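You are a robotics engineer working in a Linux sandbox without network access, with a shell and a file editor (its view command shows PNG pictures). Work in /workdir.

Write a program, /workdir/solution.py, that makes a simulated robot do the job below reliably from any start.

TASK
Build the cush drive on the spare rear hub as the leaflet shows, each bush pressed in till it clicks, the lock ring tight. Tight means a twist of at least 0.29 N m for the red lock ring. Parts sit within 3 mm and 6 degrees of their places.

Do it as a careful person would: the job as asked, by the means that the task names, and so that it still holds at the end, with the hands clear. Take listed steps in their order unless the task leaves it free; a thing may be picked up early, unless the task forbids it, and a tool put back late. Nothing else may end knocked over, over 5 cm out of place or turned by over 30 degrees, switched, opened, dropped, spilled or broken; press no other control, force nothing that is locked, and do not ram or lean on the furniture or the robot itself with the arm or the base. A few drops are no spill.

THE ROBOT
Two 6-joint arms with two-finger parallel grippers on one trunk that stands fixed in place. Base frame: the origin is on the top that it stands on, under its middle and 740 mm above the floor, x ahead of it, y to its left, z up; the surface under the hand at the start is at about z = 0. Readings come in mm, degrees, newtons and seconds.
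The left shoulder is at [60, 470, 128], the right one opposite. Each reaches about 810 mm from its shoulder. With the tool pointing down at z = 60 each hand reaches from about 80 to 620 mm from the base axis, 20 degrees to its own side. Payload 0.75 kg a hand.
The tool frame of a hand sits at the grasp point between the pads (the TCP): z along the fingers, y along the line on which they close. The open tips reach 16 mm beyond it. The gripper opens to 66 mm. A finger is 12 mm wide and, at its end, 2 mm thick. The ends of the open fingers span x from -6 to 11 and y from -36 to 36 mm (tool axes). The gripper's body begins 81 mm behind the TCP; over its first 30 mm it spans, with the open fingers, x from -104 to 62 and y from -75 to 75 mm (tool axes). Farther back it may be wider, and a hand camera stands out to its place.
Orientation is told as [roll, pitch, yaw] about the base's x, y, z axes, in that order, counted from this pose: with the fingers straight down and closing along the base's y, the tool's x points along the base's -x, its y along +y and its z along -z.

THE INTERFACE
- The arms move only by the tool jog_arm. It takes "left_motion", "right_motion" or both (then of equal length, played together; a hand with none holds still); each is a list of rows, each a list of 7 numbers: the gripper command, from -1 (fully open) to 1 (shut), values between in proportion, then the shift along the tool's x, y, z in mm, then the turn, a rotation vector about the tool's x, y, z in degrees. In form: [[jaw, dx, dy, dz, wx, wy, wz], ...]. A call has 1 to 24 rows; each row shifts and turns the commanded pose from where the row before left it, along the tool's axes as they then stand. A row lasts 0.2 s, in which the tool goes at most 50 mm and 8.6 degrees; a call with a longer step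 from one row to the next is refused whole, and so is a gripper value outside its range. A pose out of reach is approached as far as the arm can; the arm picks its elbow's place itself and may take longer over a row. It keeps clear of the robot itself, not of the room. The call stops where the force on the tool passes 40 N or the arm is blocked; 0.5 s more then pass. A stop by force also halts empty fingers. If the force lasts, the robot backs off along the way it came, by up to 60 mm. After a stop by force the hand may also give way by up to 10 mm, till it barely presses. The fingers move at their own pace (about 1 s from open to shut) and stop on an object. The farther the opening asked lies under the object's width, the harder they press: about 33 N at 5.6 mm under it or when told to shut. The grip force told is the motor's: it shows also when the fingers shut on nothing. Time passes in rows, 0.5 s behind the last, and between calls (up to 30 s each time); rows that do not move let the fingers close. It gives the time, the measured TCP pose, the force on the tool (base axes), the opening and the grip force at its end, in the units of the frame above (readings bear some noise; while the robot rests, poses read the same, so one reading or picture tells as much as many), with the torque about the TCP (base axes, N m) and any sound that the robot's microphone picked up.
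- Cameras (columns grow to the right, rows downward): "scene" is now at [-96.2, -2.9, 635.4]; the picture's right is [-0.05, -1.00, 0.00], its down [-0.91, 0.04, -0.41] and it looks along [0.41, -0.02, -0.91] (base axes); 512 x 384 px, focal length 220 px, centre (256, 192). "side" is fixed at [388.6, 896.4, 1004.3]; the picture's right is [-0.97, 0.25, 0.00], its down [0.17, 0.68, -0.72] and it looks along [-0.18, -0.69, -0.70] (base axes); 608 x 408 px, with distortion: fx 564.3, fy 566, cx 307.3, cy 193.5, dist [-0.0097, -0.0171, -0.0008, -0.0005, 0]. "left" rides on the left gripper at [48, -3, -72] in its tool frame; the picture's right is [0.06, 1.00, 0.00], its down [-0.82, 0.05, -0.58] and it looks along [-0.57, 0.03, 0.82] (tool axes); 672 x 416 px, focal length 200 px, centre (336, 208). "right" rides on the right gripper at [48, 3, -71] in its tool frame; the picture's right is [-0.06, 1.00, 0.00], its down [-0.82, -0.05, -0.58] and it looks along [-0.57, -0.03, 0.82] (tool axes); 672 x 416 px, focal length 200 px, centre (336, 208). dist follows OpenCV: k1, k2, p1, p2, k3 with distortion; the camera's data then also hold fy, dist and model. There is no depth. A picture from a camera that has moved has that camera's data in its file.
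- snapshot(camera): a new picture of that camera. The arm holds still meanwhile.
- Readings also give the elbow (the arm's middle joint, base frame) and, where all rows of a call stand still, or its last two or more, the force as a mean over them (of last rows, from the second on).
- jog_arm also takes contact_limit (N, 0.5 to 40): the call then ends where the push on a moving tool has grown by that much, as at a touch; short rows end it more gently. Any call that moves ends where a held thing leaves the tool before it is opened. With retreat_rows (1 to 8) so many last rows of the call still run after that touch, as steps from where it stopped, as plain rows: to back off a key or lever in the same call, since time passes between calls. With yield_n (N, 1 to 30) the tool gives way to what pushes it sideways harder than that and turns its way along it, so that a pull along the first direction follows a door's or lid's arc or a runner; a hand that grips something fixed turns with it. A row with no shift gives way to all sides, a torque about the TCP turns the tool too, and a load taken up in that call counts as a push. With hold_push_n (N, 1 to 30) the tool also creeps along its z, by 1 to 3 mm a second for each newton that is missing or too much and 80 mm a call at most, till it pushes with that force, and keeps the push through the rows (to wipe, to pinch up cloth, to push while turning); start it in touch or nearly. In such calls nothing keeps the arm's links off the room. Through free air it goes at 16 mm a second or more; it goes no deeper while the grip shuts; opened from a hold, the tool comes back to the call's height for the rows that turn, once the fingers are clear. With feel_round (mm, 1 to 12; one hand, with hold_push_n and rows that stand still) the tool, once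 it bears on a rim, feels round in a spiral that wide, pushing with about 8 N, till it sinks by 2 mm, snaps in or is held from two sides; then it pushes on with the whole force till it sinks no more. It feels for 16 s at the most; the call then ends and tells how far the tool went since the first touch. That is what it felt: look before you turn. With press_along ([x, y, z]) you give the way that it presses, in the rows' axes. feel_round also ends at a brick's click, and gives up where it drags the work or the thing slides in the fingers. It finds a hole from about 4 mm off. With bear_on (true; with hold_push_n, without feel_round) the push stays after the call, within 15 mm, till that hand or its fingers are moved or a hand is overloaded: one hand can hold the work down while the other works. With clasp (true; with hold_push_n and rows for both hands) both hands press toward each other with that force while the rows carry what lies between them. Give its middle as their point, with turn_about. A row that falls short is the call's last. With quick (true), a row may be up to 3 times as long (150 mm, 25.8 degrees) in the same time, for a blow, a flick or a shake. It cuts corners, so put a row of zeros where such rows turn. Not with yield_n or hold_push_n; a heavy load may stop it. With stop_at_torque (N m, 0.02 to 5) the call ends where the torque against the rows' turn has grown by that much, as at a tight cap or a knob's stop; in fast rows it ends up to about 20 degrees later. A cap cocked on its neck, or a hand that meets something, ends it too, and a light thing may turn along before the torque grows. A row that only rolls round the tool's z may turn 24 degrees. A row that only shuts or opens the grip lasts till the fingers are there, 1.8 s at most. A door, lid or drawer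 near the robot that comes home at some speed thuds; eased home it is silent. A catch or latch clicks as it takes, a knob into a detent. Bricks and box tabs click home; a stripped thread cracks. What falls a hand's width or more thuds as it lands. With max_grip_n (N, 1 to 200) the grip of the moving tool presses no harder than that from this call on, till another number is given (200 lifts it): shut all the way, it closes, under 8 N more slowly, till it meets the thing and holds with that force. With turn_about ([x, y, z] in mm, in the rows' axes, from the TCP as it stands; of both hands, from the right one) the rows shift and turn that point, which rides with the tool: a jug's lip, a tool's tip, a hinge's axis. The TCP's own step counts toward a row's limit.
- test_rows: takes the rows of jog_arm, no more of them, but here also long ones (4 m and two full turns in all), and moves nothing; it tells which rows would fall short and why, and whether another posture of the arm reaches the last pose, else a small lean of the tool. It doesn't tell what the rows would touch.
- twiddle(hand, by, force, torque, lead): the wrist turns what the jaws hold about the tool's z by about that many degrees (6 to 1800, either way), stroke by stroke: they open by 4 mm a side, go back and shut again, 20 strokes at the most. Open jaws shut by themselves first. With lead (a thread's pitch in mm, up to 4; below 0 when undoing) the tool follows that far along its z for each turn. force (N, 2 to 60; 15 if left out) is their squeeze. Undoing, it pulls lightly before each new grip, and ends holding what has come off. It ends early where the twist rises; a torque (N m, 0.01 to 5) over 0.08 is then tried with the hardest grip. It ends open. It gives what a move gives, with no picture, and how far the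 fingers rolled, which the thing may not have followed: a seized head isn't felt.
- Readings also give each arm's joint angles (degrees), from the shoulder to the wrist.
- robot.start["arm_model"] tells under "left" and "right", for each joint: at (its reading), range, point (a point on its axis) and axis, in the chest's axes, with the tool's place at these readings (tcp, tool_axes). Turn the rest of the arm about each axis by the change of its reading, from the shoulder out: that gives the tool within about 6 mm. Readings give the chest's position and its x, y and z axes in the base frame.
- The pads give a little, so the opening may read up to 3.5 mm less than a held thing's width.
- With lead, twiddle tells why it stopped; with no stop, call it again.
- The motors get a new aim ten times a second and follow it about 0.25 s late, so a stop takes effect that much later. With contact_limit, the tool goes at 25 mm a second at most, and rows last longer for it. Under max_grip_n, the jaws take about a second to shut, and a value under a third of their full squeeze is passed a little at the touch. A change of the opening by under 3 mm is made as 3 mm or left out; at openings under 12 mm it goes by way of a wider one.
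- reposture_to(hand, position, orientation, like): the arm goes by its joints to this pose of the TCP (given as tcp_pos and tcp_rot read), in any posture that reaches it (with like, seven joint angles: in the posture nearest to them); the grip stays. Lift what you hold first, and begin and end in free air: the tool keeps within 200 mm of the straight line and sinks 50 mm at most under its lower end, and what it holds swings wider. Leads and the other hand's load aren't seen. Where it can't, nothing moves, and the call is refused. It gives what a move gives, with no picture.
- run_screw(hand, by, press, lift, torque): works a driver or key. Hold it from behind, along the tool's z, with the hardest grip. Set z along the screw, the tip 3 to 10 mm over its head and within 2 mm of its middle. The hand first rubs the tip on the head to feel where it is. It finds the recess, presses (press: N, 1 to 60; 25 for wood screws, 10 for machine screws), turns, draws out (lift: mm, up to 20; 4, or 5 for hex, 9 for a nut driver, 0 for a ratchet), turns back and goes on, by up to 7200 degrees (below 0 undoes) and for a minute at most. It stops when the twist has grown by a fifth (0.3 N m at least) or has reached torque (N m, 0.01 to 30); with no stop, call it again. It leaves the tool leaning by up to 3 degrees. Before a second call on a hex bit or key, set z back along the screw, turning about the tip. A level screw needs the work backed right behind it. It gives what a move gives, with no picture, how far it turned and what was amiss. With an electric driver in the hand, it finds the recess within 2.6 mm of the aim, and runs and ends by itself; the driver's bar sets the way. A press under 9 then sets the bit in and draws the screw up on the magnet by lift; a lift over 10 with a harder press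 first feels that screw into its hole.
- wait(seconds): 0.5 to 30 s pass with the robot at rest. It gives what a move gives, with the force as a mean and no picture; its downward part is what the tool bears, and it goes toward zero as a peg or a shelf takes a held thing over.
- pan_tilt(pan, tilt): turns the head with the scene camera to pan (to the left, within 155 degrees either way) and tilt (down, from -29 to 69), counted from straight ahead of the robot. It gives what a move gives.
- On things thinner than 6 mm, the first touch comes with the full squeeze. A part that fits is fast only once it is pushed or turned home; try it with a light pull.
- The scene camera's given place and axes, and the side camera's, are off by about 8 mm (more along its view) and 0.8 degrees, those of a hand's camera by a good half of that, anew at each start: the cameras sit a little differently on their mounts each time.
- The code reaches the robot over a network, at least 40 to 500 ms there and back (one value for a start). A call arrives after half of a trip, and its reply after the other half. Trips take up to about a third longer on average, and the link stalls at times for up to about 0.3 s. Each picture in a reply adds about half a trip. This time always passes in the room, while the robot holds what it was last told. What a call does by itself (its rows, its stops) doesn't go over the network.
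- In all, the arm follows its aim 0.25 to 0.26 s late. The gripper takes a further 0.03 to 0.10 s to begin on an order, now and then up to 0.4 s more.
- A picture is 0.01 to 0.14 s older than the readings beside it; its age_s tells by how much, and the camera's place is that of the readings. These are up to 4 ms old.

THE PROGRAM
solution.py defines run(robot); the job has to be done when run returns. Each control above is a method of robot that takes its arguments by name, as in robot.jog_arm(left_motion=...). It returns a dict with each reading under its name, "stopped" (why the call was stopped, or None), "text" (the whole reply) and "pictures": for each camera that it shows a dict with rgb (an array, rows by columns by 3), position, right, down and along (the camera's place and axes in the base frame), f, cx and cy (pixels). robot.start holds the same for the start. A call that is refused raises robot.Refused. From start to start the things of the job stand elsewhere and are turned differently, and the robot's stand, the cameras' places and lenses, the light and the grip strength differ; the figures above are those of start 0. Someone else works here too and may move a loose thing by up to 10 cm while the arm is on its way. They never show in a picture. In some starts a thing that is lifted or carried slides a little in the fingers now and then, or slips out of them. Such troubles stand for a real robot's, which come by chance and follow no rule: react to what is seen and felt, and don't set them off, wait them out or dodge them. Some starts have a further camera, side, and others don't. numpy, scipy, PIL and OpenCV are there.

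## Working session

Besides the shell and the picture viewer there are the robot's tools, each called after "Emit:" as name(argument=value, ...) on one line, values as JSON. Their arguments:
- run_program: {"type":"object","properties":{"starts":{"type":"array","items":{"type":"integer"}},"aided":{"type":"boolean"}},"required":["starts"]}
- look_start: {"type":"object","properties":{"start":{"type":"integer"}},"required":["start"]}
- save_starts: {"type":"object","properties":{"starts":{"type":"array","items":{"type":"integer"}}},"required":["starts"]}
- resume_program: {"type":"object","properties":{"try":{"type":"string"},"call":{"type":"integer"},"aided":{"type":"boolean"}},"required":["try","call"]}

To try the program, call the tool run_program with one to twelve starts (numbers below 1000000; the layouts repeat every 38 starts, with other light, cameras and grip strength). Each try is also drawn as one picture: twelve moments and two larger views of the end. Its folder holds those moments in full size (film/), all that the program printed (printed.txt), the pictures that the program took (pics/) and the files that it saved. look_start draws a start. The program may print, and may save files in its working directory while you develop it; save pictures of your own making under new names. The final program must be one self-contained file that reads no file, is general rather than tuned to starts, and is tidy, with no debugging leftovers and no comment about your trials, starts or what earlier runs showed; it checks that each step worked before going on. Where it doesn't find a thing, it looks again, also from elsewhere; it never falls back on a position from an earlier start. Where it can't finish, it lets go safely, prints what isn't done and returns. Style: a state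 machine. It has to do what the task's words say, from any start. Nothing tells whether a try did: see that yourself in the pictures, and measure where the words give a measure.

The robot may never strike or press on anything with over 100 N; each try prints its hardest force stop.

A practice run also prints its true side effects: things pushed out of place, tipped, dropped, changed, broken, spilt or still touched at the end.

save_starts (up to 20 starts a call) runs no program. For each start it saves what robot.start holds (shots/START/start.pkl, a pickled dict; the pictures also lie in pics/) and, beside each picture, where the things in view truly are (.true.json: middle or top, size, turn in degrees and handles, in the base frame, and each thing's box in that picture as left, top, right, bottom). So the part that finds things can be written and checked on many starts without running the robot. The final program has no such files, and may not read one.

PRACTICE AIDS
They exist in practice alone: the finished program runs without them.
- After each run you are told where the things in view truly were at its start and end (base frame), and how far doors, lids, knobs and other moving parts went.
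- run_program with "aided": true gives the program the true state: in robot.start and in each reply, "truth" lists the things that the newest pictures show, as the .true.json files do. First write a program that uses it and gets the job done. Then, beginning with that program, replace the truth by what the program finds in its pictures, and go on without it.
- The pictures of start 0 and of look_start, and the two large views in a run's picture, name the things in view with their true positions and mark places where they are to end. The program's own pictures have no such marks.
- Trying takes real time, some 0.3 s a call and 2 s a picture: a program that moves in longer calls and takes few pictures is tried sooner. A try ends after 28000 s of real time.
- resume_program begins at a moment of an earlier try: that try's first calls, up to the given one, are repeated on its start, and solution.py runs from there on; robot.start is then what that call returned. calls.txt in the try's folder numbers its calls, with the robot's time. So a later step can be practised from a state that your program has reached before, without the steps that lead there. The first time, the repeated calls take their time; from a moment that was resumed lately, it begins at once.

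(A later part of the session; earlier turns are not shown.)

```bash
cd /workdir; cat src/b_x_parts.py
```

```text
# ---------------------------------------------------------------- the parts
# A part's frame lies in the middle of its underside, z up. Edges point out of the material.

FINGER_TIP = 16.0
PAD_MIDDLE = 2.0


def silhouette(edges, eye, bottom, top):
    """The outline of a prism: its lower edge where the wall faces the eye, else its upper one."""
    facing = ((eye - edges.points) * edges.across).sum(axis=1) > 0
    points = np.column_stack([edges.points[:, :2], np.where(facing, bottom, top)])
    return Edges(points, *edges.fields()[1:])


def hole(centre, radius, count, start=0.0, span=360.0):
    edges = arc(centre, radius, count, -1, 0, start, span)
    edges.across = -edges.across
    return edges


def turned(edges, angle):
    turn = rot_z(angle).T
    return Edges(edges.points @ turn, edges.along @ turn, edges.across @ turn, edges.rise, edges.layer)


def fivefold(edges):
    return joined([turned(edges, 72 * k) for k in range(5)])


def sight_radius(points, eye, height):
    """How far from the axis the lines of sight to some points pass a given height."""
    crossing = eye + (points - eye) * ((height - eye[2]) / (points[:, 2:] - eye[2]))
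    return np.hypot(crossing[:, 0], crossing[:, 1])


class Kind:
    """A kind of part: how it looks and how it is held."""

    period = None
    opening = release = 48.0
    depth, force, run_in = 9.0, 20.0, 15.0

    def __init__(self, name, radius, height, tint, **handling):
        self.name, self.radius, self.height, self.tint = name, radius, height, np.float32(tint)
        self.steps = [(radius + 0.5, height)]
        vars(self).update(handling)

    def layers(self, view):
        return [view.colour @ self.tint]

    def grip(self, yaw, tilt):
        """The tool's pose in the part's frame when the fingertips hold its upper edge."""
        tips = self.height - self.depth + 6 * abs(math.sin(math.radians(tilt)))
        return hand_pose(UP * (tips + 3), yaw, tilt) @ pose([-PAD_MIDDLE, 0, 3 - FINGER_TIP])

    def grips(self):
        for tilt in (0, 10, -10, 18, -18, 26, -26):
            yield 0.5 * abs(tilt), [self.grip(yaw, tilt) for yaw in range(0, 360, 15)]

    def view_cost(self, tool, seat):
        return 0.0


class Tube(Kind):
    def __init__(self, name, radius, height, tint, bore, **handling):
        super().__init__(name, radius, height, tint, **handling)
        self.bore = bore

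    def outline(self, eye):
        pieces = [silhouette(arc((0, 0, 0), self.radius, 48, -1), eye, 0, self.height), self.inner_outline(eye)]
        half = math.degrees(math.acos(min(1.0, self.radius / max(math.hypot(eye[0], eye[1]), 1e-6))))
        if half > 25:
            for outward in (toward(heading(eye) + half), toward(heading(eye) - half)):
                foot = outward * self.radius
                pieces.append(stroke(foot, foot + UP * self.height, outward, int(self.height / 5), -1))
        return joined(pieces)

    def inner_outline(self, eye):
        edges = silhouette(hole((0, 0, 0), self.bore, 32), eye, 0, self.height)
        widest = np.maximum(*[sight_radius(edges.points, eye, height) for height in (0, self.height)])
        return edges[widest < self.bore + 0.01]


class Bush(Tube):
    def inner_outline(self, eye):
        return hole((0, 0, self.height), self.bore, 24)

    def view_cost(self, tool, seat):
        """A pocket's x axis points away from the axle, which should not stand before the camera."""
        return 2 * (1 - tool[:2, 0] @ seat[:2, 0])


class Flange(Kind):
    period = 72
    PLATE_TOP, BOSS_EDGE, BOSS_RADIUS = 24.5, 45.5, 22.1
    STAR = fivefold(joined([arc((PITCH_RADIUS, 0, 0), 13.6, 14, -1, 0, -80, 160), arc((0, 0, 0), 34, 3, -1, 0, 29, 14),
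                            stroke((31, 16, 0), (46, 13.6, 0), (0.15, 1, 0), 5, -1),
                            stroke((31, -16, 0), (46, -13.6, 0), (0.15, -1, 0), 5, -1)]))

    def outline(self, eye):
        star = silhouette(self.STAR, eye, self.PLATE_TOP, self.PLATE_TOP)
        star = star[sight_radius(star.points, eye, self.BOSS_EDGE) > self.BOSS_RADIUS + 1]
        return star + arc((0, 0, self.BOSS_EDGE), self.BOSS_RADIUS, 30, 0) + hole((0, 0, self.BOSS_EDGE), 8.8, 16)


class Sprocket(Kind):
    period = 72
    SLOT_RADIUS, SLOT_HALF_WIDTH, SLOT_HALF_ANGLE = 73.9, 12.3, 16.8
    HOLES = hole((0, 0, 0), 22.5, 40) + fivefold(hole((PITCH_RADIUS, 0, 0), 5.1, 12))
    SLOTS = fivefold(joined([
        arc((0, 0, 0), SLOT_RADIUS - SLOT_HALF_WIDTH, 10, -1, 0, 36 - SLOT_HALF_ANGLE, 2 * SLOT_HALF_ANGLE),
        hole((0, 0, 0), SLOT_RADIUS + SLOT_HALF_WIDTH, 12, 36 - SLOT_HALF_ANGLE, 2 * SLOT_HALF_ANGLE),
        hole(SLOT_RADIUS * toward(36 + SLOT_HALF_ANGLE), SLOT_HALF_WIDTH, 10, 36 + SLOT_HALF_ANGLE, 180),
        hole(SLOT_RADIUS * toward(36 - SLOT_HALF_ANGLE), SLOT_HALF_WIDTH, 10, 216 - SLOT_HALF_ANGLE, 180)]))

    def outline(self, eye):
        holes = silhouette(self.HOLES, eye, 0, self.height - 0.4)
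        return holes[holes.points[:, 2] > 0] + silhouette(self.SLOTS, eye, 0.4, self.height - 0.4)

    def grips(self):
        spoke = hand_pose([self.SLOT_RADIUS, 0, self.height - self.depth], 0) @ pose([-PAD_MIDDLE, 0, -FINGER_TIP])
        yield 0.0, [pose(rotation=rot_z(turn)) @ spoke for turn in range(0, 360, 72)]


BUSH = Bush("orange bush", 14.6, 27.0, (1, 0, -1), 9.8, depth=8.0, force=10.0, opening=46.0, release=38.0, run_in=35.0)
SPACER = Tube("blue spacer", 15.6, 11.0, (-1, 0, 1), 9.3, depth=8.0, release=37.0, run_in=72.0)
FLANGE = Flange("drive flange", 59.6, 47.0, (1 / 3, 1 / 3, 1 / 3), depth=13.0, force=200.0, opening=62.0, release=56.0,
                run_in=60.0, steps=[(60, 31), (23, 47)])
SPROCKET = Sprocket("sprocket", 104.0, 6.0, (0.5, 0.5, -1), depth=14.0, force=200.0, opening=40.0, release=34.0, run_in=55.0)
RING = Tube("red lock ring", 28.6, 14.0, (1, -1, 0), 22.8, depth=10.0, opening=66.0, release=66.0, run_in=45.0)
COLLAR = Tube("black collar", 13.3, 20.0, (-1 / 3, -1 / 3, -1 / 3), 9.2, depth=10.0, opening=44.0, release=38.0, run_in=30.0)


def fit_part(view, kind, guess, spread, reaches=(5, 3, 2, 2)):
    return fit_model(view, kind.layers(view), kind.outline, guess, spread, reaches)


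def find_standing(view, kind, guess, doubt, turn_doubt=36):
    """A part that stands upright, from a guess that may be `doubt` mm off."""
    turns = np.arange(-turn_doubt, turn_doubt + 1, 4) if kind.period else [0]
    frames = [guess @ pose(rotation=rot_z(turn)) for turn in turns]
    guess = slide_model(view, kind.layers(view), kind.outline, frames, grid(doubt, 2))[0]
    return fit_part(view, kind, guess, [10, 10, 1.5, 0.4, 0.4, 5 if kind.period else 1e-3])
```

```bash
cd /workdir; cat src/c_arm.py
```

```text
# ---------------------------------------------------------------- the robot

OPEN_WIDTH = 66.0
SHUT = 1.0
FINGER_SHAPE = np.array([(-2.5, -0.5, 17), (10, -0.5, 17), (10, 3.7, 15), (16.5, 17.5, -17), (21, 150, -15),
                         (-30, 150, -62), (-31, 7, -62)])
LEAST_TURN = np.array([0.05, 0.15, 0.08, 0.1, 0.1, 0.2])


def jaw_for(width):
    return float(np.clip(1 - 2 * width / OPEN_WIDTH, -1, 1))


class Link:
    """Passes calls to the robot and keeps the newest readings."""

    def __init__(self, robot):
        self.robot, self.reply = robot, robot.start

    def call(self, control, **arguments):
        self.reply = getattr(self.robot, control)(**arguments)
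        return self.reply

    def picture(self, camera):
        return self.robot.snapshot(camera=camera)["pictures"][camera]


class Arm:
    """One arm, moved in true poses: its calibration and its joints' friction are allowed for."""

    # Corrections: base shift (3) and tilt (2), joint offsets (6), camera shift (3) and turn (3).
    SPREAD = np.array([3, 3, 2, 0.3, 0.3, 1.5, 0.4, 0.5, 3, 2.5, 4, 4, 4, 4, 0.4, 0.4, 0.4])

    def __init__(self, link, side):
        self.link, self.side = link, side
        self.errors = np.zeros(len(self.SPREAD))
        self.jaw = -1.0
        self.aim = self.q
        self.mount = inverse(read_pose(link.reply, side)) @ View.told_frame(link.reply["pictures"][side])

    @property
    def q(self):
        return joints(self.side, read_pose(self.link.reply, self.side))

    @property
    def width(self):
        return self.link.reply[self.side + "_gripper_width"]

    @property
    def force(self):
        return np.array(self.link.reply[self.side + "_ft_force"])

    @property
    def tool(self):
        return self.true_tool(self.q, self.errors)

    def base_error(self, errors):
        pivot = pose(shoulder(self.side))
        return pivot @ small_pose([*errors[:5], 0]) @ inverse(pivot)

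    def true_tool(self, q, errors):
        return self.base_error(errors) @ forward(self.side, q + errors[5:11])

    def true_camera(self, told, errors):
        q = joints(self.side, told @ inverse(self.mount))
        return self.true_tool(q, errors) @ self.camera_in_tool(errors)

    def camera_in_tool(self, errors):
        return pose(errors[11:14]) @ self.mount @ pose(rotation=rot(errors[14:]))

    def q_for(self, tool):
        return joints(self.side, inverse(self.base_error(self.errors)) @ tool) - self.errors[5:11]

    def q_near(self, tool):
        return self.q_for(within_reach(self.side, tool))

    def reaches(self, tool):
        q = self.q_for(tool)
        return bool(np.all(q > JOINT_LOW) and np.all(q < JOINT_HIGH))

    def look(self):
        picture = self.link.picture(self.side)
        told = View.told_frame(picture)
        view = View(picture, self.true_camera(told, self.errors))
        view.told = told
        view.tool = view.frame @ inverse(self.camera_in_tool(self.errors))
        for side in (-1, 1):
            view.hide(apply(view.tool, (FINGER_SHAPE + [0, self.width / 2, 0]) * [1, side, 1]))
        return view

    # -- moving

    def between(self, start, end, step):
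        """Joint angles along a path that swings round the shoulder and keeps the wrist in range."""
        def polar(q):
            tool = forward(self.side, q)
            arm = tool[:3, 3] - shoulder(self.side)
            swing = heading(arm)
            local = rot_z(-swing) @ tool[:3, :3] @ DOWN
            axis = np.cross(UP, local[:, 2])
            tip = axis * math.degrees(math.acos(min(1, local[2, 2]))) / max(np.linalg.norm(axis), 1e-9)
            spin = heading((rot(-tip) @ local)[:, 0])
            return np.array([swing, math.hypot(arm[0], arm[1]), arm[2], tip[0], tip[1], spin])

        def unfold(values):
            swing, radius, height, tip_x, tip_y, spin = values
            return pose(shoulder(self.side) + radius * toward(swing) + UP * height,
                        rot_z(swing) @ rot([tip_x, tip_y, 0]) @ rot_z(spin) @ DOWN)

        first, last = polar(start), polar(end)
        change = last - first
        length = math.hypot(math.radians(change[0]) * max(first[1], last[1]), *change[1:3])
        turn = math.hypot(change[0] + change[5], *change[3:5])
        count = max(1, math.ceil(length / step), math.ceil(turn / 7.5))
        tools = [unfold(first + change * (k + 1) / count) for k in range(count)]
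        return [joints(self.side, within_reach(self.side, tool)) for tool in tools]

    def rows_to(self, start, end):
        """Rows that take the motors' aim from one set of joint angles to another."""
        before, after = forward(self.side, start), forward(self.side, end)
        change = inverse(before) @ after
        turn = rotvec(change)
        if np.linalg.norm(change[:3, 3]) > 49 or np.linalg.norm(turn) > 8.5:
            return self.rows_to(start, (start + end) / 2) + self.rows_to((start + end) / 2, end)
        return [[self.jaw, *map(float, change[:3, 3]), *map(float, turn)]]

    def follow(self, route, touching=False, **options):
        """Moves through joint angles, with each aim led by the joint's lag."""
        rows, aim, held, going = [], self.aim, self.q, np.zeros(6)
        for index, q in enumerate(route):
            way = np.sign(q - held)
            worth = ((np.array(route[index:]) - held) * way).max(axis=0) > LEAST_TURN
            moving = worth | (way == going)
            going, held = np.where(moving, way, going), np.where(moving, q, held)
            falling, rising = joint_lag(q)
            following = np.where(moving, q + np.where(going > 0, rising, falling), aim)
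            rows += self.rows_to(aim, following)
            aim = following
        before = self.q
        reply = self.send(rows, **options)
        self.aim = aim
        if not touching:
            self.learn_aim(np.where(np.abs(self.q - before) > 0.15, going, 0))
        return reply

    def learn_aim(self, going, gain=0.6):
        """Corrects the belief about the motors' aim from where the joints came to rest."""
        q = self.q
        falling, rising = joint_lag(q)
        aim = np.clip(self.aim, q + falling - 0.15, q + rising + 0.15)
        self.aim = np.where(going != 0, aim + gain * (q + np.where(going > 0, rising, falling) - aim), aim)

    def send(self, rows, **options):
        for first in range(0, len(rows), 24):
            reply = self.link.call("jog_arm", **{self.side + "_motion": rows[first:first + 24]}, **options)
            if reply["stopped"]:
                break
        return reply

    def still(self, count):
        return [[self.jaw, 0, 0, 0, 0, 0, 0]] * count

    def move(self, *tools, step=35.0, **options):
        for tool in tools:
            reply = self.follow(self.between(self.q, self.q_near(tool), step), **options)
            if reply["stopped"]:
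                break
        return reply

    def set_jaw(self, jaw, **options):
        self.jaw = jaw
        return self.send(self.still(2), **options)


class Calibration:
    """Finds both arms' errors and the hub's pose from the hands' views of the hub."""

    def __init__(self, arms, hub):
        self.arms, self.hub, self.sightings = arms, hub, []

    def add(self, arm, view, fit):
        noise = np.linalg.inv(fit.information + 1e-6 * np.eye(6)) + np.diag([0.15] * 3 + [0.08] * 3) ** 2
        weight = np.linalg.cholesky(np.linalg.inv(noise)).T
        self.sightings.append((arm, view.told, inverse(view.frame) @ fit.frame, weight))
        self.solve()

    def unpack(self, values):
        size = len(Arm.SPREAD)
        hub = pose([values[0], values[1], HUB_TOP], rot_z(values[2]))
        return hub, {side: values[3 + k * size:3 + (k + 1) * size] for k, side in enumerate(self.arms)}

    def misfit(self, values):
        hub, errors = self.unpack(values)
        terms = [errors[side] / Arm.SPREAD for side in self.arms]
        for arm, told, seen, weight in self.sightings:
            gap = inverse(arm.true_camera(told, errors[arm.side]) @ seen) @ hub
            terms.append(weight @ np.concatenate([gap[:3, 3], np.degrees(cv2.Rodrigues(gap[:3, :3])[0].ravel())]))
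        return np.concatenate(terms)

    def solve(self):
        values = np.concatenate([self.hub[:2, 3], [heading(self.hub[:, 0])]] + [arm.errors for arm in self.arms.values()])
        for _ in range(2):
            misfit = self.misfit(values)
            slopes = np.stack([(self.misfit(values + 1e-3 * unit) - misfit) / 1e-3 for unit in np.eye(len(values))], 1)
            values = values - np.linalg.lstsq(slopes, misfit, rcond=None)[0]
        self.hub, errors = self.unpack(values)
        for side, arm in self.arms.items():
            arm.errors = errors[side]
        self.worst = float(np.abs(self.misfit(values)).max())
```

```bash
cd /workdir; cat src/d_room.py
```

```text
# ---------------------------------------------------------------- keeping clear

def slab(xs, ys, z, pad):
    """Points (x, y, z, pad) that cover a rectangle across the tool."""
    x, y = np.meshgrid(*[np.linspace(low, high, 1 + math.ceil((high - low) / 14)) for low, high in (xs, ys)])
    return np.stack([x.ravel(), y.ravel(), np.full(x.size, z), np.full(x.size, pad)], 1)


HAND_BODY = np.concatenate([slab((-38, 25), (-77, 77), -75, 5), slab((25, 62), (-14, 14), -70, 6),
                            slab((-120, -45), (-35, 35), -99, 5), slab((-120, -115), (-35, 35), -138, 5),
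                            [(0, 0, z, 50) for z in (-150, -180, -210)]])
FINGER_BODY = np.concatenate([slab(xs, (0, thickness), z, 0) for z, xs, thickness in (
    (16, (-2, 9), 3), (8, (-4, 11), 6), (0, (-7, 13), 10), (-9, (-10, 16), 14), (-18, (-14, 20), 18),
    (-31, (-21, 25), 23), (-45, (-28, 30), 27), (-60, (-26, 26), 28))])


def hand_points(opening):
    finger = FINGER_BODY + [0, opening / 2, 0, 0]
    return np.concatenate([HAND_BODY, finger, finger * [1, -1, 1, 1]])


def load_points(kind, hold):
    """Points round the underside of a part that lies at `hold` in the tool's frame."""
    rims = [arc((0, 0, 0), radius, 6 + int(radius / 2), 0).points for radius in np.arange(kind.radius, 0, -16)]
    points = apply(hold, np.concatenate(rims))
    return np.column_stack([points, np.zeros(len(points))])


class Room:
    """What stands on the table, as upright columns (x, y, radius, top), and the leaflet behind them."""

    ROBOT = [(0, 0, 53, 34), (0, 0, 47, 54), (0, 0, 35, 100), (-15, 0, 33, 700)] \
        + [(*shoulder(side)[:2], radius, top) for side in SIGN for radius, top in ((102, 20), (68, 170))]
    LEAFLET_SLOPE = 0.3

    def __init__(self, hub, leaflet, parts):
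        self.leaflet = inverse(leaflet)
        self.columns = np.array(self.ROBOT + [(*hub[:2, 3], 76, HUB_TOP - 4), (*hub[:2, 3], AXLE_RADIUS, AXLE_TOP)]
                                + [column for part in parts for column in part.columns()], float)

    def clearance(self, tool, body):
        points, pads = apply(tool, body[:, :3]), body[:, 3]
        near = self.columns[np.hypot(*(self.columns[:, :2] - tool[:2, 3]).T) < self.columns[:, 2] + 260]
        aside = np.hypot(points[:, :1] - near[:, 0], points[:, 1:2] - near[:, 1]) - near[:, 2]
        gaps = np.maximum(aside, points[:, 2:] - near[:, 3]).min(axis=1, initial=99.0)
        before_leaflet = self.LEAFLET_SLOPE * points[:, 2] - apply(self.leaflet, points)[:, 0]
        return float((np.minimum(gaps, before_leaflet) - pads).min())


class Part:
    def __init__(self, kind, frame):
        self.kind, self.frame = kind, frame

    @property
    def place(self):
        return self.frame[:3, 3]

    def columns(self):
        return [(*self.place[:2], radius, self.place[2] + top) for radius, top in self.kind.steps]


def strain(arm, room, tools, body):
    """How awkward some poses are for an arm; infinite if one is out of reach or touches something."""
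    angles = np.array([arm.q_for(tool) for tool in tools])
    if np.any(angles < JOINT_LOW) or np.any(angles > JOINT_HIGH):
        return math.inf
    gap = room.clearance(tools[0], body)
    if gap < 1:
        return math.inf
    stretch = max(0, 55 - angles[:, 2].min())
    return 0.12 * max(0, 14 - gap) ** 2 + 0.015 * stretch ** 2 + 0.01 * abs(angles[0, 5]) + 0.03 * abs(angles[0, 3])


def best_placing(arm, room, kind, grip, seats):
    """The easiest of some seats, and of the turns that the part allows there: (strain, the part's frame)."""
    body, options = hand_points(kind.release), []
    for seat in seats:
        for turn in range(0, 360, kind.period or 15):
            frame = seat @ pose(rotation=rot_z(turn))
            tool = frame @ grip
            cost = strain(arm, room, [tool, raised(tool, kind.run_in)], body)
            options.append((cost + kind.view_cost(tool, seat), frame))
    return min(options, key=lambda option: option[0])


def plan_grasp(arms, room, part, seats):
    """The easiest way to take a part to one of its seats: (strain, arm, tool pose in the part's frame)."""
    kind, best = part.kind, (math.inf, None, None)
    for tilt_cost, grips in kind.grips():
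        for arm in arms:
            if tilt_cost >= best[0]:
                continue
            body = hand_points(kind.opening)
            picks = [(tilt_cost + strain(arm, room, [part.frame @ grip, raised(part.frame @ grip, 15)], body), grip)
                     for grip in grips]
            for cost, grip in sorted(picks, key=lambda pick: pick[0])[:4 if kind.period else 1]:
                if cost < best[0]:
                    cost += best_placing(arm, room, kind, grip, seats)[0]
                    best = min(best, (cost, arm, grip), key=lambda plan: plan[0])
    return best


def plan_way(arm, room, goal, body):
    """Poses that take the hand up, across and down to the goal: the lowest way that keeps clear."""
    start, options = arm.tool, []
    lowest = max(start[2, 3], goal[2, 3])
    between = shoulder(arm.side) + 300 * toward(heading(goal[:3, 3] - shoulder(arm.side)) / 2)
    for height in np.arange(lowest, max(lowest + 1, 250), 25):
        ends = [at_height(start, height), at_height(goal, height)]
        swings = [rot_z(heading(between - shoulder(arm.side)) - heading(end[:3, 3] - shoulder(arm.side))) for end in ends]
        turning = [pose([*between[:2], height], swing @ end[:3, :3]) for swing, end in zip(swings, ends)]
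        for way in (ends, [ends[0], *turning, ends[1]]):
            angles = [arm.q_near(tool) for tool in way]
            route = [q for pair in zip(angles, angles[1:]) for q in arm.between(*pair, 20)]
            gaps = [room.clearance(arm.true_tool(q, arm.errors), body) for q in angles[:1] + route]
            if min(gaps) >= min(18, gaps[0] - 1, gaps[-1] - 1) and min(gaps) > 6:
                return way + [goal]
            options.append((min(gaps), way + [goal]))
    return max(options, key=lambda option: option[0])[1]
```

```bash
cd /workdir; cat dev/rec.py dev/exp0.py dev/exp1.py dev/exp2.py; cat solution.py
```

```text
import pickle,numpy as np,time
np.set_printoptions(suppress=True,precision=2,linewidth=200)
class Rec:
    """records every call for offline study"""
    def __init__(s,robot,replay=None):
        s.old=[]
        if replay:
            C=load(replay[0]);s.old=[c for c in C[1:] if c[0]!='cal'][:replay[1]]
        s.robot=robot;s.start=C[0][2] if replay else robot.start;s.Refused=robot.Refused;s.n=0
        s.f=open('calls.pkl','wb');s.t=open('log.txt','w');s.dump(('start',{},s.start))
    def dump(s,x): pickle.dump(x,s.f);s.f.flush()
    def log(s,*a): print('[%d]'%s.n,*a,file=s.t,flush=True)
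    def __getattr__(s,name):
        def f(**kw):
            if s.n<len(s.old):
                assert s.old[s.n][0]==name,(s.n,name,s.old[s.n][0]);r=s.old[s.n][2]
            else: r=getattr(s.robot,name)(**kw)
            s.n+=1;s.dump((name,kw,r));s.last=r;return r
        return f
def load(run):
    import glob
    f=open(sorted(glob.glob(f'/workdir/runs/{run}*'))[-1]+'/calls.pkl','rb');out=[]
    while True:
        try: out.append(pickle.load(f))
        except EOFError: return out

def notes(r):
    return ' | '.join(l for l in r['text'].split('\n') if not l.startswith(('left','right','chest','head','clock')))
from sol import *
import sol
from rec import *
PARK={'left':hand_pose([280,420,250],0),'right':hand_pose([280,-420,250],0)}
def setup(robot,sides=('left','right')):
    link=Link(robot);arms={s:Arm(link,s) for s in ('left','right')}
    hub,sc=spot_hub(View(robot.start['pictures']['scene']))
    cal=Calibration(arms,hub)
    for s,a in arms.items(): a.move(PARK[s])
    for s in sides:
        a=arms[s];az=heading(hub[:3,3]-shoulder(s));n=0
        for spin,back,z,tilt in ((0,20,200,0),(-70,0,195,0),(-140,0,200,0),(0,150,130,20),(70,0,195,0),(140,0,200,0)):
            yaw=az+spin
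            T=hand_pose([*(cal.hub[:3,3]-back*toward(yaw))[:2],z],yaw,tilt)
            while not a.reaches(T): T=shifted(T,-5*toward(az))
            a.move(at_height(a.tool,max(a.tool[2,3],195)),at_height(T,max(z,195)),T)
            v=a.look();f=fit_hub(v,cal.hub,36 if n==0 else 15)
            robot.log(s,'hub',f.share,f.count,(f.frame[:3,3]-cal.hub[:3,3]))
            if f.share>.5: cal.add(a,v,f);n+=1
        robot.log(s,a.errors,cal.hub[:3,3],cal.worst)
        a.move(PARK[s])
    robot.dump(('cal',{s:a.errors for s,a in arms.items()},cal.hub))
    return link,arms,cal
from exp0 import *
def truth(robot,name):
    return [np.array(t['centre']) for t in robot.start['truth'] if name in t['name']]
class X:
    def __init__(s,robot):
        s.robot=robot;s.link,s.arms,s.cal=setup(robot);s.L,s.R=s.arms['left'],s.arms['right'];s.hub=s.cal.hub;s.log=robot.log
    def err(s,a,T,tag=''):
        E=a.tool;s.log(tag,E[:3,3]-T[:3,3],rotvec(E[:3,:3]@T[:3,:3].T),a.force,'w%.1f'%a.width,s.link.reply['stopped'] or '',notes(s.link.reply))
    def true(s,name):
        s.log('TRUE',[(t['centre'],t['yaw'],t['tilt']) for t in s.robot.last['truth'] if name in t['name'] and t['centre'][2]>40])
    def over(s,a,T,safe=200):
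        a.move(at_height(a.tool,max(safe,a.tool[2,3])),at_height(T,safe))
    def settle(s,a,T,tol=.6,tries=3):
        for _ in range(tries):
            E=a.tool
            if flat_distance(E[:3,3],T[:3,3])<tol and np.linalg.norm(rotvec(inverse(E)@T))<.8: break
            a.move(at_height(T,E[2,3]-0.8))
    def locate(s,a,kind,p,z,yaw,back=-20,tilt=0):
        T=hand_pose([*(p-back*toward(yaw))[:2],z+kind.height+42],yaw,tilt)
        s.over(a,T);a.move(T);v=a.look();f=find_standing(v,kind,pose([p[0],p[1],z]),20)
        s.log('found',kind.name,f.frame[:3,3],heading(f.frame[:,0]),f.share);return f.frame
    def grasp(s,a,kind,P,G,opening,force,drop=14):
        a.jaw=jaw_for(opening)
        a.move(raised(G,drop+12),raised(G,drop));s.settle(a,raised(G,drop));a.move(G);s.err(a,G,'at')
        rel=inverse(a.tool)@P
        a.set_jaw(1,max_grip_n=force);s.log('grip',a.width,s.link.reply[a.side+'_gripper_force'])
        a.move(raised(G,25));s.err(a,raised(G,25),'lift')
        return rel
    def inhand(s,a,kind,rel,spread,reaches=(6,4,3,2)):
        v=a.look();f=fit_part(v,kind,v.tool@rel,spread,reaches);new=inverse(v.tool)@f.frame
        s.log('inhand',new[:3,3],'moved',new[:3,3]-rel[:3,3],rotvec(new[:3,:3]@rel[:3,:3].T),'share %.2f'%f.share,f.count);return new
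    def push(s,a,T,n,step=4,limit=30):
        for k in range(n):
            d=a.tool[:3,:3].T@[0,0,-step]
            r=a.send([[a.jaw,*d,0,0,0]]+a.still(2));a.aim=joints(a.side,forward(a.side,a.aim)@pose(d));s.err(a,T,'push%d'%k)
            if r['stopped'] or a.force[2]>limit: break
    def back(s,a,dz):
        d=a.tool[:3,:3].T@[0,0,dz];a.send([[a.jaw,*d,0,0,0]]);a.aim=joints(a.side,forward(a.side,a.aim)@pose(d))
    def end(s): s.robot.dump(('cal',{k:a.errors for k,a in s.arms.items()},s.hub))
def bush(x,a,p,k,force,depth=8,yaw=None):
    az=heading(p-shoulder(a.side)) if yaw is None else yaw
    P=x.locate(a,BUSH,p,0,az);P=pose(P[:3,3],rot_z(az))
    G=hand_pose([*(P[:3,3]+4*toward(az))[:2],27-depth+16],az)
    rel=x.grasp(a,BUSH,P,G,48,force);rel[1,3]=0
    rel=x.inhand(a,BUSH,rel,[2,.5,1.5,.5,2,1e-3])
    K=apply(x.hub,five_places())[k];yaw=heading(x.hub[:3,3]-K);az=heading(K-shoulder(a.side));yaw=az+np.clip(wrap(yaw-az),-160,160)
    T=pose(K,rot_z(yaw))@inverse(rel)
    x.over(a,T);a.move(raised(T,22));rel=x.inhand(a,BUSH,rel,[2,.5,1.5,.5,2,1e-3])
    T=pose(K,rot_z(yaw))@inverse(rel)
    a.move(raised(T,12),raised(T,5));x.settle(a,T);x.err(a,T,'hover')
    return T,K,yaw
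from exp1 import *
KINDS={'bush':BUSH,'spacer':SPACER,'flange':FLANGE,'quick':SPROCKET,'lock':RING,'collar':COLLAR}
def parts_of(T):
    return [Part(k,pose([*t['centre'][:2],t['foot_top_z'][0]],rot_z(t['yaw']))) for t in T for w,k in KINDS.items() if w in t['name']]
SPREAD={BUSH:[2,.5,1.5,.5,2,1e-3]}
class Y(X):
    def __init__(s,robot):
        super().__init__(robot)
        s.parts=parts_of(robot.start['truth']);s.done=[]
        v=View(robot.start['pictures']['scene']);s.leaflet=spot_leaflet(v,s.hub)
        s.pockets=[s.hub@pose(rotation=rot_z(72*i))@pose([46,0,-15]) for i in range(5)]
    def room(s,without=None): return Room(s.hub,s.leaflet,[p for p in s.parts+s.done if p is not without])
    def go(s,a,T,body,without=None):
        way=plan_way(a,s.room(without),T,body);r=a.move(*way)
        if r['stopped']: s.log('STOP',r['stopped'])
    def park(s,a): s.go(a,PARK[a.side],hand_points(66))
    def pick(s,part,seats):
        kind=part.kind;c,a,g=plan_grasp(s.arms.values(),s.room(part),part,seats)
        for b in s.arms.values():
            if b is not a and flat_distance(b.tool[:3,3],PARK[b.side][:3,3])>30: s.park(b)
        a.jaw=-1
        G=part.frame@g;V=raised(G,(kind.depth+28) if kind.radius<40 else 60)
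        if kind is SPROCKET: V=hand_pose([*(part.place+15*toward(heading(part.place-shoulder(a.side))))[:2],120],heading(part.place-shoulder(a.side)))
        s.go(a,V,hand_points(66));v=a.look();f=find_standing(v,kind,part.frame,20)
        s.log('found',kind.name,f.frame[:3,3],round(heading(f.frame[:,0]),1),'%.2f'%f.share);part.frame=pose(f.frame[:3,3],rot_z(heading(f.frame[:,0])))
        c,a,g=plan_grasp([a],s.room(part),part,seats);G=part.frame@g
        a.jaw=jaw_for(kind.opening);s.go(a,raised(G,kind.depth+16),hand_points(kind.opening));a.move(raised(G,kind.depth+6));s.settle(a,G,1.0)
        v=a.look();f=fit_part(v,kind,part.frame,[3,3,1.5,.4,.4,2 if kind.period else 1e-3]);s.log('again',f.frame[:3,3]-part.place,'%.2f'%f.share,'tilt',180-lean(g))
        part.frame=pose(f.frame[:3,3],rot_z(heading(f.frame[:,0])));G=part.frame@g
        a.move(G);s.err(a,G,'at');hold=inverse(a.tool)@part.frame
        a.set_jaw(1,max_grip_n=kind.force);s.log('grip',a.width,s.link.reply[a.side+'_gripper_force'])
        a.move(raised(a.tool,25));s.err(a,raised(G,25),'lift');s.parts.remove(part)
        hold[1,3]=0;return a,hold
    def load(s,a,kind,hold,sp=(2,1,2,2,3,2)):
        v=a.look();al=pose(rotation=rot_z(heading(inverse(hold)[:,0]*[1,1,0,0]))) if not kind.period else np.eye(4)
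        h=hold@al;ol=kind.outline
        if kind is BUSH:
            sc=np.array([1.02,min(1,(a.width+2.6)/29.2),1])
            def ol(eye):
                e=BUSH.outline(eye/sc);e.points=e.points*sc;return e
        spread=list(sp)
        if not kind.period: spread=[2,.7,1.5,.7,3,1e-3]
        f=fit_model(v,kind.layers(v),ol,v.tool@h,spread,(8,5,3,2,2));new=inverse(v.tool)@f.frame@inverse(al)
        s.log('load',new[:3,3],'moved',new[:3,3]-hold[:3,3],rotvec(new[:3,:3]@hold[:3,:3].T),'share %.2f'%f.share,f.count,'w',a.width);return new
    def bring(s,a,kind,hold,seats,above):
        """above: height of the part's underside"""
        c,F=best_placing(a,s.room(),kind,inverse(hold),seats)
        T=at_height(F,above)@inverse(hold);body=np.r_[hand_points(a.width),load_points(kind,hold)]
        s.go(a,raised(T,18),body);hold=s.load(a,kind,hold)
        T=at_height(F,above)@inverse(hold);a.move(raised(T,8),T);s.settle(a,T);s.err(a,T,'hover');return F,hold
    def down(s,a,F,hold,z,tag='down',**kw):
        T=at_height(F,z)@inverse(hold);a.move(T,touching=True,step=8,**kw);s.err(a,T,tag+' %.0f'%z)
    def press(s,a,F,hold,n,rows=12,**kw):
        a.send(a.still(rows),hold_push_n=n,press_along=[float(x) for x in a.tool[:3,:3].T@-UP],**kw);s.err(a,F@inverse(hold),'press')
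    def leave(s,a,kind,F,up=30):
        a.move(raised(a.tool,.5),touching=True);s.log('eased',a.force)
        a.set_jaw(jaw_for(kind.release),max_grip_n=200);T=raised(a.tool,up);a.move(T);s.err(a,T,'left');s.done.append(Part(kind,F))
        a.jaw=-1;a.move(raised(T,10));v=a.look();f=fit_part(v,kind,F,[3,3,4,2,2,3 if kind.period else 1e-3],(8,5,3,2))
        s.log('seat',f.frame[:3,3]-F[:3,3],rotvec(inverse(F)@f.frame),'%.2f'%f.share);s.true(kind.name.split()[-1] if kind is not SPROCKET else 'quick')
    def bushes(s):
        bs=sorted([p for p in s.parts if p.kind is BUSH],key=lambda p:-max(flat_distance(p.place,shoulder(x)) for x in SIGN))
        for p in bs:
            a,hold=s.pick(p,s.pockets);hold=s.load(a,BUSH,hold)
            F,hold=s.bring(a,BUSH,hold,s.pockets,82);s.pockets=[x for x in s.pockets if flat_distance(x[:3,3],F[:3,3])>5]
            s.down(a,F,hold,70);s.down(a,F,hold,62)
            a.set_jaw(1,max_grip_n=200);s.press(a,F,hold,28)
            a.send(a.still(3));s.err(a,F@inverse(hold),'after')
            s.leave(a,BUSH,F)
import sys; sys.path.insert(0,'/workdir/dev')
from exp2 import *
def run(robot):
    robot=Rec(robot,('009',52))
    x=Y(robot);x.end()
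    x.bushes()
    S=[at_height(x.hub,77)]
    a,hold=x.pick([p for p in x.parts if p.kind is SPACER][0],S);hold=x.load(a,SPACER,hold)
    F,hold=x.bring(a,SPACER,hold,S,AXLE_TOP+5)
    for z in (135,110,85,78): x.down(a,F,hold,z)
    x.leave(a,SPACER,F,70)
    S=[at_height(x.hub,72.5)]
    a,hold=x.pick([p for p in x.parts if p.kind is FLANGE][0],S);hold=x.load(a,FLANGE,hold)
    F,hold=x.bring(a,FLANGE,hold,S,AXLE_TOP+5)
    for z in (135,120,100,93): x.down(a,F,hold,z)
    hold=x.load(a,FLANGE,hold)
    for z in (84,76,70): x.down(a,F,hold,z)
    x.press(a,F,hold,12)
    x.leave(a,FLANGE,F,50)
    S=[at_height(x.hub,97)]
    a,hold=x.pick([p for p in x.parts if p.kind is SPROCKET][0],S);hold=x.load(a,SPROCKET,hold,(3,3,5,6,6,3));x.true('quick')
    robot.log([t for t in robot.last['truth'] if 'quick' in t['name']])
```

```bash
cd /workdir; ls runs/012_start24 start0/pics shots/24; cat runs/012_start24/log.txt | sed 's/  */ /g' | cut -c1-230 | tail -75; cat dev/vw.py dev/st.py rm.py
```

```text
runs/012_start24:
calls.pkl
calls.txt
film
film.png
log.txt
pics
printed.txt
solution.py

shots/24:
pics
start.pkl

start0/pics:
000_left.json
000_left.png
000_right.json
000_right.png
000_scene.json
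000_scene.png
000_side.json
000_side.png
[160] at [ 0.18 -0.75 -0.54] [-0.09 0.16 -0.1 ] [0.5 3.5 3.2] w45.9 
[161] grip 26.7 8.7
[162] lift [-0.4 -1.45 -4.41] [-0.68 0.29 -0.36] [ 0.8 -1.1 -5.1] w26.7 
[163] load [-1.46 -0.06 33.26] moved [-2.75 -0.06 -1.21] [-0.18 -0.02 -0. ] share 0.85 52 w 26.7
[169] load [-0.57 0.17 32.13] moved [ 0.9 0.24 -1.13] [-0.19 0.77 -0. ] share 0.90 57 w 26.7
[174] hover [-0.76 0.32 -3.9 ] [-0.15 0.14 0.16] [0.9 0.7 2.9] w28.1 
[175] down 70 [-0.4 0.77 -1.09] [-0.15 0.05 0.18] [0.6 2.1 2.5] w28.1 
[176] down 62 [-0.43 0.81 -0.1 ] [-0.14 0.05 0.1 ] [ 1.3 3.2 11.4] w28.1 
[178] press [-0.63 0.21 0.33] [ 1.55 -0.46 0.04] [-2.2 -5. 31.3] w27.7 
[179] after [-0.63 0.21 0.33] [ 1.55 -0.46 0.04] [-1.9 -4.9 31.3] w27.7 
[180] eased [-1.8 -4.3 31.2]
[182] left [ -3.26 -1.46 -18.54] [ 0.4 -0. -0.02] [-0.2 -0.6 -4.4] w37.6 
[184] seat [ 0.48 2.48 -0.22] [ 5.11 0.36 -0.02] 0.62
[184] TRUE [([226.0, 25.0, 76.0], 151.0, 0), ([222.0, -29.0, 76.0], -117.0, 0), ([272.0, -49.0, 77.0], -20.0, 0), ([278.0, 38.0, 76.0], 57.0, 0)]
[190] found orange bush [163.94 9.3 0.3 ] 116.0 0.89
[195] again [ 0.41 0.06 -0.37] 0.83 tilt 0.0
[196] at [0.11 0.03 0.76] [-0.16 -0.01 0.19] [0. 2.9 2.6] w45.5 
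[197] grip 26.7 7.6
[198] lift [0.64 0.23 0.22] [ 0.03 -0.14 0.03] [-0.8 -1.7 -4.9] w26.7 
[199] load [ 0.14 -0.16 37.43] moved [-1.74 -0.16 1.66] [-0.02 -0.11 -0. ] share 0.84 54 w 26.7
[205] load [ 0.64 0.19 36.78] moved [ 0.5 0.35 -0.65] [-0.47 0.41 -0. ] share 0.84 54 w 26.7
[210] hover [-0.18 -0.69 -5.05] [ 0.14 -0.15 -0.04] [ 6.9 12.9 1. ] w28.1 
[211] down 70 [-0.7 0.91 4.16] [0.55 0.12 0.06] [ 1.1 1.5 12.6] w28.1 
[212] down 62 [-0.42 1.43 9.79] [ 0.64 -0.09 0.27] [ 0.8 0.6 13.6] w27.4 
[214] press [0.26 1.59 5.44] [ 1.99 -1.15 0.09] [ 0.5 0.1 29.3] w26.7 
[215] after [0.26 1.59 5.44] [ 1.99 -1.15 0.09] [-0.4 0.6 30.1] w26.7 
[216] eased [ 0.3 0.2 29.3]
[218] left [ 0.03 -1.05 7.2 ] [ 2.53 -1.25 -0.05] [-0.4 0. -3.8] w37.6 stops so far: 1, the hardest at 43 N
[220] seat [-3.88 0.54 -4.17] [ 0.8 -2.96 -0.01] 0.27
[220] TRUE [([307.0, -10.0, 86.0], 111.0, 23), ([226.0, 25.0, 76.0], 151.0, 0), ([222.0, -29.0, 76.0], -117.0, 0), ([272.0, -49.0, 77.0], -20.0, 0), ([278.0, 38.0, 76.0], 57.0, 0)]
[227] found blue spacer [325.44 352.99 -0.5 ] 27.0 0.72
[232] again [0.19 0.01 0.25] 0.84 tilt 0.0
[233] at [0.2 1.3 0.31] [ 0.11 -0.02 -0.14] [-0.1 0.1 3.3] w47.9 stops so far: 1, the hardest at 43 N
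[234] grip 28.7 19.1
[235] lift [-0.68 2.51 -2.87] [ 0.21 -0.1 -0.33] [-0.3 -1. -4.9] w28.7 stops so far: 1, the hardest at 43 N
[236] load [-0.11 0.06 18.44] moved [-1.56 0.06 -0.87] [-0.12 -0.19 -0. ] share 0.89 54 w 28.7
[240] load [-3.19 -0.08 22.37] moved [-3.08 -0.14 3.93] [-0.27 5.24 -0.01] share 0.62 39 w 28.7
[245] hover [ 0.32 0.15 -5.42] [0.24 0.25 0.05] [-0.5 0.3 2.7] w28.7 stops so far: 1, the hardest at 43 N
[246] down 135 [ 0.25 -0.23 2.28] [-0.39 -0.14 -0.22] [ 5.4 -13.3 2.6] w28.7 stops so far: 1, the hardest at 43 N
[247] down 110 [-0.08 -2.31 4.61] [-1.23 -0.49 -0.21] [ 2. -7.3 4.7] w29.0 stops so far: 1, the hardest at 43 N
[248] down 85 [ 0.6 -2.12 3.66] [-1.27 -0.34 -0.09] [ 0.9 -7.6 4.2] w28.7 stops so far: 1, the hardest at 43 N
[249] down 78 [-0.12 -1.43 5.73] [-0.79 -0.2 -0.08] [ 2.5 -6.6 5.4] w29.0 stops so far: 1, the hardest at 43 N
[250] eased [ 3. -7.4 4.3]
[252] left [-1.74 1.88 0.32] [-0.16 0.23 0.02] [ 0.9 -0.7 -4.6] w37.0 stops so far: 1, the hardest at 43 N
[254] seat [ 0.5 -1.17 -1.31] [-4.75 -0.85 -0.02] 0.46
[254] TRUE [([261.0, -4.0, 84.0], -14.0, 0)]
[258] found drive flange [387.42 155.67 -0.79] 134.1 0.90
[263] again [-0.23 0.06 -0.1 ] 0.84 tilt 0.0
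[264] at [ 0.5 0.35 -0.27] [ 0.17 0.04 -0.23] [ 0. -0.7 3.2] w61.7 stops so far: 1, the hardest at 43 N
[265] grip 43.6 33.0
[266] lift [-0.19 1.61 -7.02] [0.44 0.18 0. ] [ 0.6 -0.3 -6.8] w43.6 stops so far: 1, the hardest at 43 N
[267] load [ 1.09 0.04 47.13] moved [-0.71 0.04 -2.61] [-0.05 -0.55 0.49] share 0.65 81 w 43.6
[271] load [ 1.08 0.07 47.15] moved [-0.01 0.03 0.02] [-0.1 0. 0.02] share 0.59 74 w 43.6
[276] hover [-0.69 -1.06 -7.31] [-0.08 0.03 0.05] [ 1. -1. 1.] w43.6 stops so far: 1, the hardest at 43 N
[277] down 135 [1.46 0.44 1.05] [0.18 0.01 0.08] [ 6.8 -16.9 2.2] w43.6 stops so far: 1, the hardest at 43 N
[278] down 120 [-0.38 0.36 -0.36] [ 0.17 0.04 -0. ] [ 6.8 -16.4 0.9] w43.6 stops so far: 1, the hardest at 43 N
[279] down 100 [-0.46 -0.08 2.85] [-0.21 -0.14 -0.07] [ 6.2 -13. 0.4] w43.6 stops so far: 1, the hardest at 43 N
[280] down 93 [-0.57 0.21 6.36] [-0.36 -0.13 -0.22] [ 0.7 -6.2 16.7] w43.6 stops so far: 1, the hardest at 43 N
[281] load [-1.29 0.42 46.81] moved [-2.37 0.35 -0.34] [-0.53 -3.86 0.16] share 0.74 95 w 43.6
[282] down 84 [-0.49 0.43 14.9 ] [-1.34 -0.84 -0.2 ] [-6. 12.7 7.5] w43.6 stops so far: 1, the hardest at 43 N
[283] down 76 [ 0.2 0.01 18.24] [-1.8 -0.86 0.61] [ 1. -2.6 19.4] w43.6 stops so far: 1, the hardest at 43 N
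[284] down 70 [ 0.19 -0.01 23.8 ] [-2.38 -0.83 0.48] [-0.2 -4.7 27.3] w43.6 stops so far: 1, the hardest at 43 N
[285] press [ 0.01 -0.11 21.3 ] [-1.96 -0.58 0.03] [-2.6 4.4 12. ] w43.6 stops so far: 1, the hardest at 43 N
[286] eased [-7.2 16.2 6.2]
[288] left [-0.39 1.9 10.31] [-0.74 -0.52 0.25] [-5. 13. -5.] w56.4 stops so far: 1, the hardest at 43 N
[290] seat [-1.55 -1.53 9.88] [ 4.08 0.41 -8.84] 0.27
[290] TRUE [([257.0, -6.0, 114.0], 112.0, 3)]
[297] found sprocket [ 360.97 -250.62 19.53] -71.4 0.82
[305] again [ 0.04 -0.03 0.35] 0.82 tilt 0.0
[306] at [0.27 0.12 3.27] [ 0.34 -0.24 0.33] [0.6 0.5 8.9] w39.6 stops so far: 1, the hardest at 43 N
[307] grip 28.4 32.8
[308] lift [-2.43 -1.93 -6.63] [-0.06 0.5 0.07] [-0.4 -0.1 -6.9] w28.4 stops so far: 1, the hardest at 43 N
[309] load [73.5 -0.59 6.15] moved [-2.67 -0.59 -4.59] [-0.16 3.84 -0.61] share 0.76 61 w 28.4
[309] TRUE [([354.0, -250.0, 46.0], -89.0, 5)]
[309] [{'name': 'quick-change sprocket', 'centre': [354.0, -250.0, 46.0], 'size': [208.0, 208.0, 6.0], 'yaw': -89.0, 'tilt': 5, 'foot_top_z': [30.0, 61.0]}]
import sys,glob,os; sys.path.insert(0,'/workdir/dev')
from sol import *
from rec import *
class L_: pass
def views_of(run):
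    C=load(run);link=L_();link.reply=C[0][2]
    arms={s:Arm(link,s) for s in ('left','right')}
    cal=[c for c in C if c[0]=='cal'][-1]
    for s in arms: arms[s].errors=cal[1][s]
    d=sorted(glob.glob(f'/workdir/runs/{run}*'))[-1]
    out={};last=C[0][2];n=0
    for name,kw,r in C[1:]:
        if name=='cal': continue
        n+=1
        if name=='snapshot':
            s=kw['camera']
            if s not in arms: out[n]=View(r['pictures'][s]);out[n].side=s;out[n].truth=r.get('truth');continue
            a=arms[s];link.reply=last;link.picture=lambda c:r['pictures'][c]
            v=a.look();v.w=last[s+'_gripper_width'];v.side=s;v.truth=r.get('truth');v.arm=a;out[n]=v
        elif 'left_tcp_pos' in r: last=r
    return out,cal[2],C
def draw(v,items,centre=None,half=90,sc=4,gamma=.7):
    """items: (frame,edges,colour)"""
    im=(255*(v.rgb/255.)**gamma).astype(np.uint8)
    c=np.round(v.project(centre)).astype(int);x0=int(np.clip(c[0]-half,0,im.shape[1]-2*half));y0=int(np.clip(c[1]-half,0,im.shape[0]-2*half))
    im=cv2.resize(im[y0:y0+2*half,x0:x0+2*half],None,fx=sc,fy=sc,interpolation=cv2.INTER_CUBIC)
    for T,e,col in items:
        px=v.project(apply(T,e.points if hasattr(e,'points') else e));ok=v.shows(px)
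        for p,k in zip(px,ok):
            q=(p-[x0,y0]+.5)*sc-.5
            if k: cv2.circle(im,(int(round(q[0])),int(round(q[1]))),1,col,-1)
    return cv2.rotate(im,cv2.ROTATE_180) if v.side in('left','right') else im
def show(ims,cols,out='/workdir/pics/m.png'):
    h=max(i.shape[0] for i in ims);w=max(i.shape[1] for i in ims);rows=-(-len(ims)//cols)
    M=np.zeros((rows*h,cols*w,3),np.uint8)
    for k,i in enumerate(ims):
        r,c=divmod(k,cols);M[r*h:r*h+i.shape[0],c*w:c*w+i.shape[1]]=i
    cv2.imwrite(out,M[...,::-1])
def rect(v,c,z,half,step,g=10):
    im=v.from_above(v.rgb,(c[0]-half,c[1]-half),(c[0]+half,c[1]+half),z,step).copy()
    im=(255*(im/255.)**.7).astype(np.uint8)
    for r in np.arange(g,half,g): cv2.circle(im,(int(half/step),)*2,int(round(r/step)),(0,255,255),1,cv2.LINE_AA)
    return im
from vw import *
import json
def start(k):
    s=pickle.load(open(f'/workdir/shots/{k}/start.pkl','rb'));T={}
    for f in glob.glob(f'/workdir/shots/{k}/pics/*.true.json'):
        d=json.load(open(f));d=d if isinstance(d,list) else d.get('things',d)
        for t in d: T[(t['name'],tuple(t['centre']))]=t
    return s,list(T.values())
import sys,cv2,numpy as np,glob
# rm.py run cols scale ids...   (hand pictures turned upright)
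run=sys.argv[1];cols=int(sys.argv[2]);sc=float(sys.argv[3])
run=glob.glob(f'runs/{run}*')[0]
ims=[]
for n in sys.argv[4:]:
    f=sorted(glob.glob(f'{run}/pics/{n}*.png'))[0]
    i=cv2.imread(f)
    if 'left' in f or 'right' in f: i=cv2.rotate(i,cv2.ROTATE_180)
    i=cv2.resize(i,None,fx=sc,fy=sc,interpolation=cv2.INTER_CUBIC if sc>1 else cv2.INTER_AREA)
    cv2.putText(i,f.split('/')[-1],(3,14),cv2.FONT_HERSHEY_SIMPLEX,0.5,(0,255,255),1)
    ims.append(i)
h=max(i.shape[0] for i in ims);w=max(i.shape[1] for i in ims)
rows=(len(ims)+cols-1)//cols
M=np.zeros((rows*h,cols*w,3),np.uint8)
for k,i in enumerate(ims):
    r,c=divmod(k,cols);M[r*h:r*h+i.shape[0],c*w:c*w+i.shape[1]]=i
cv2.imwrite('pics/m.png',M)
```

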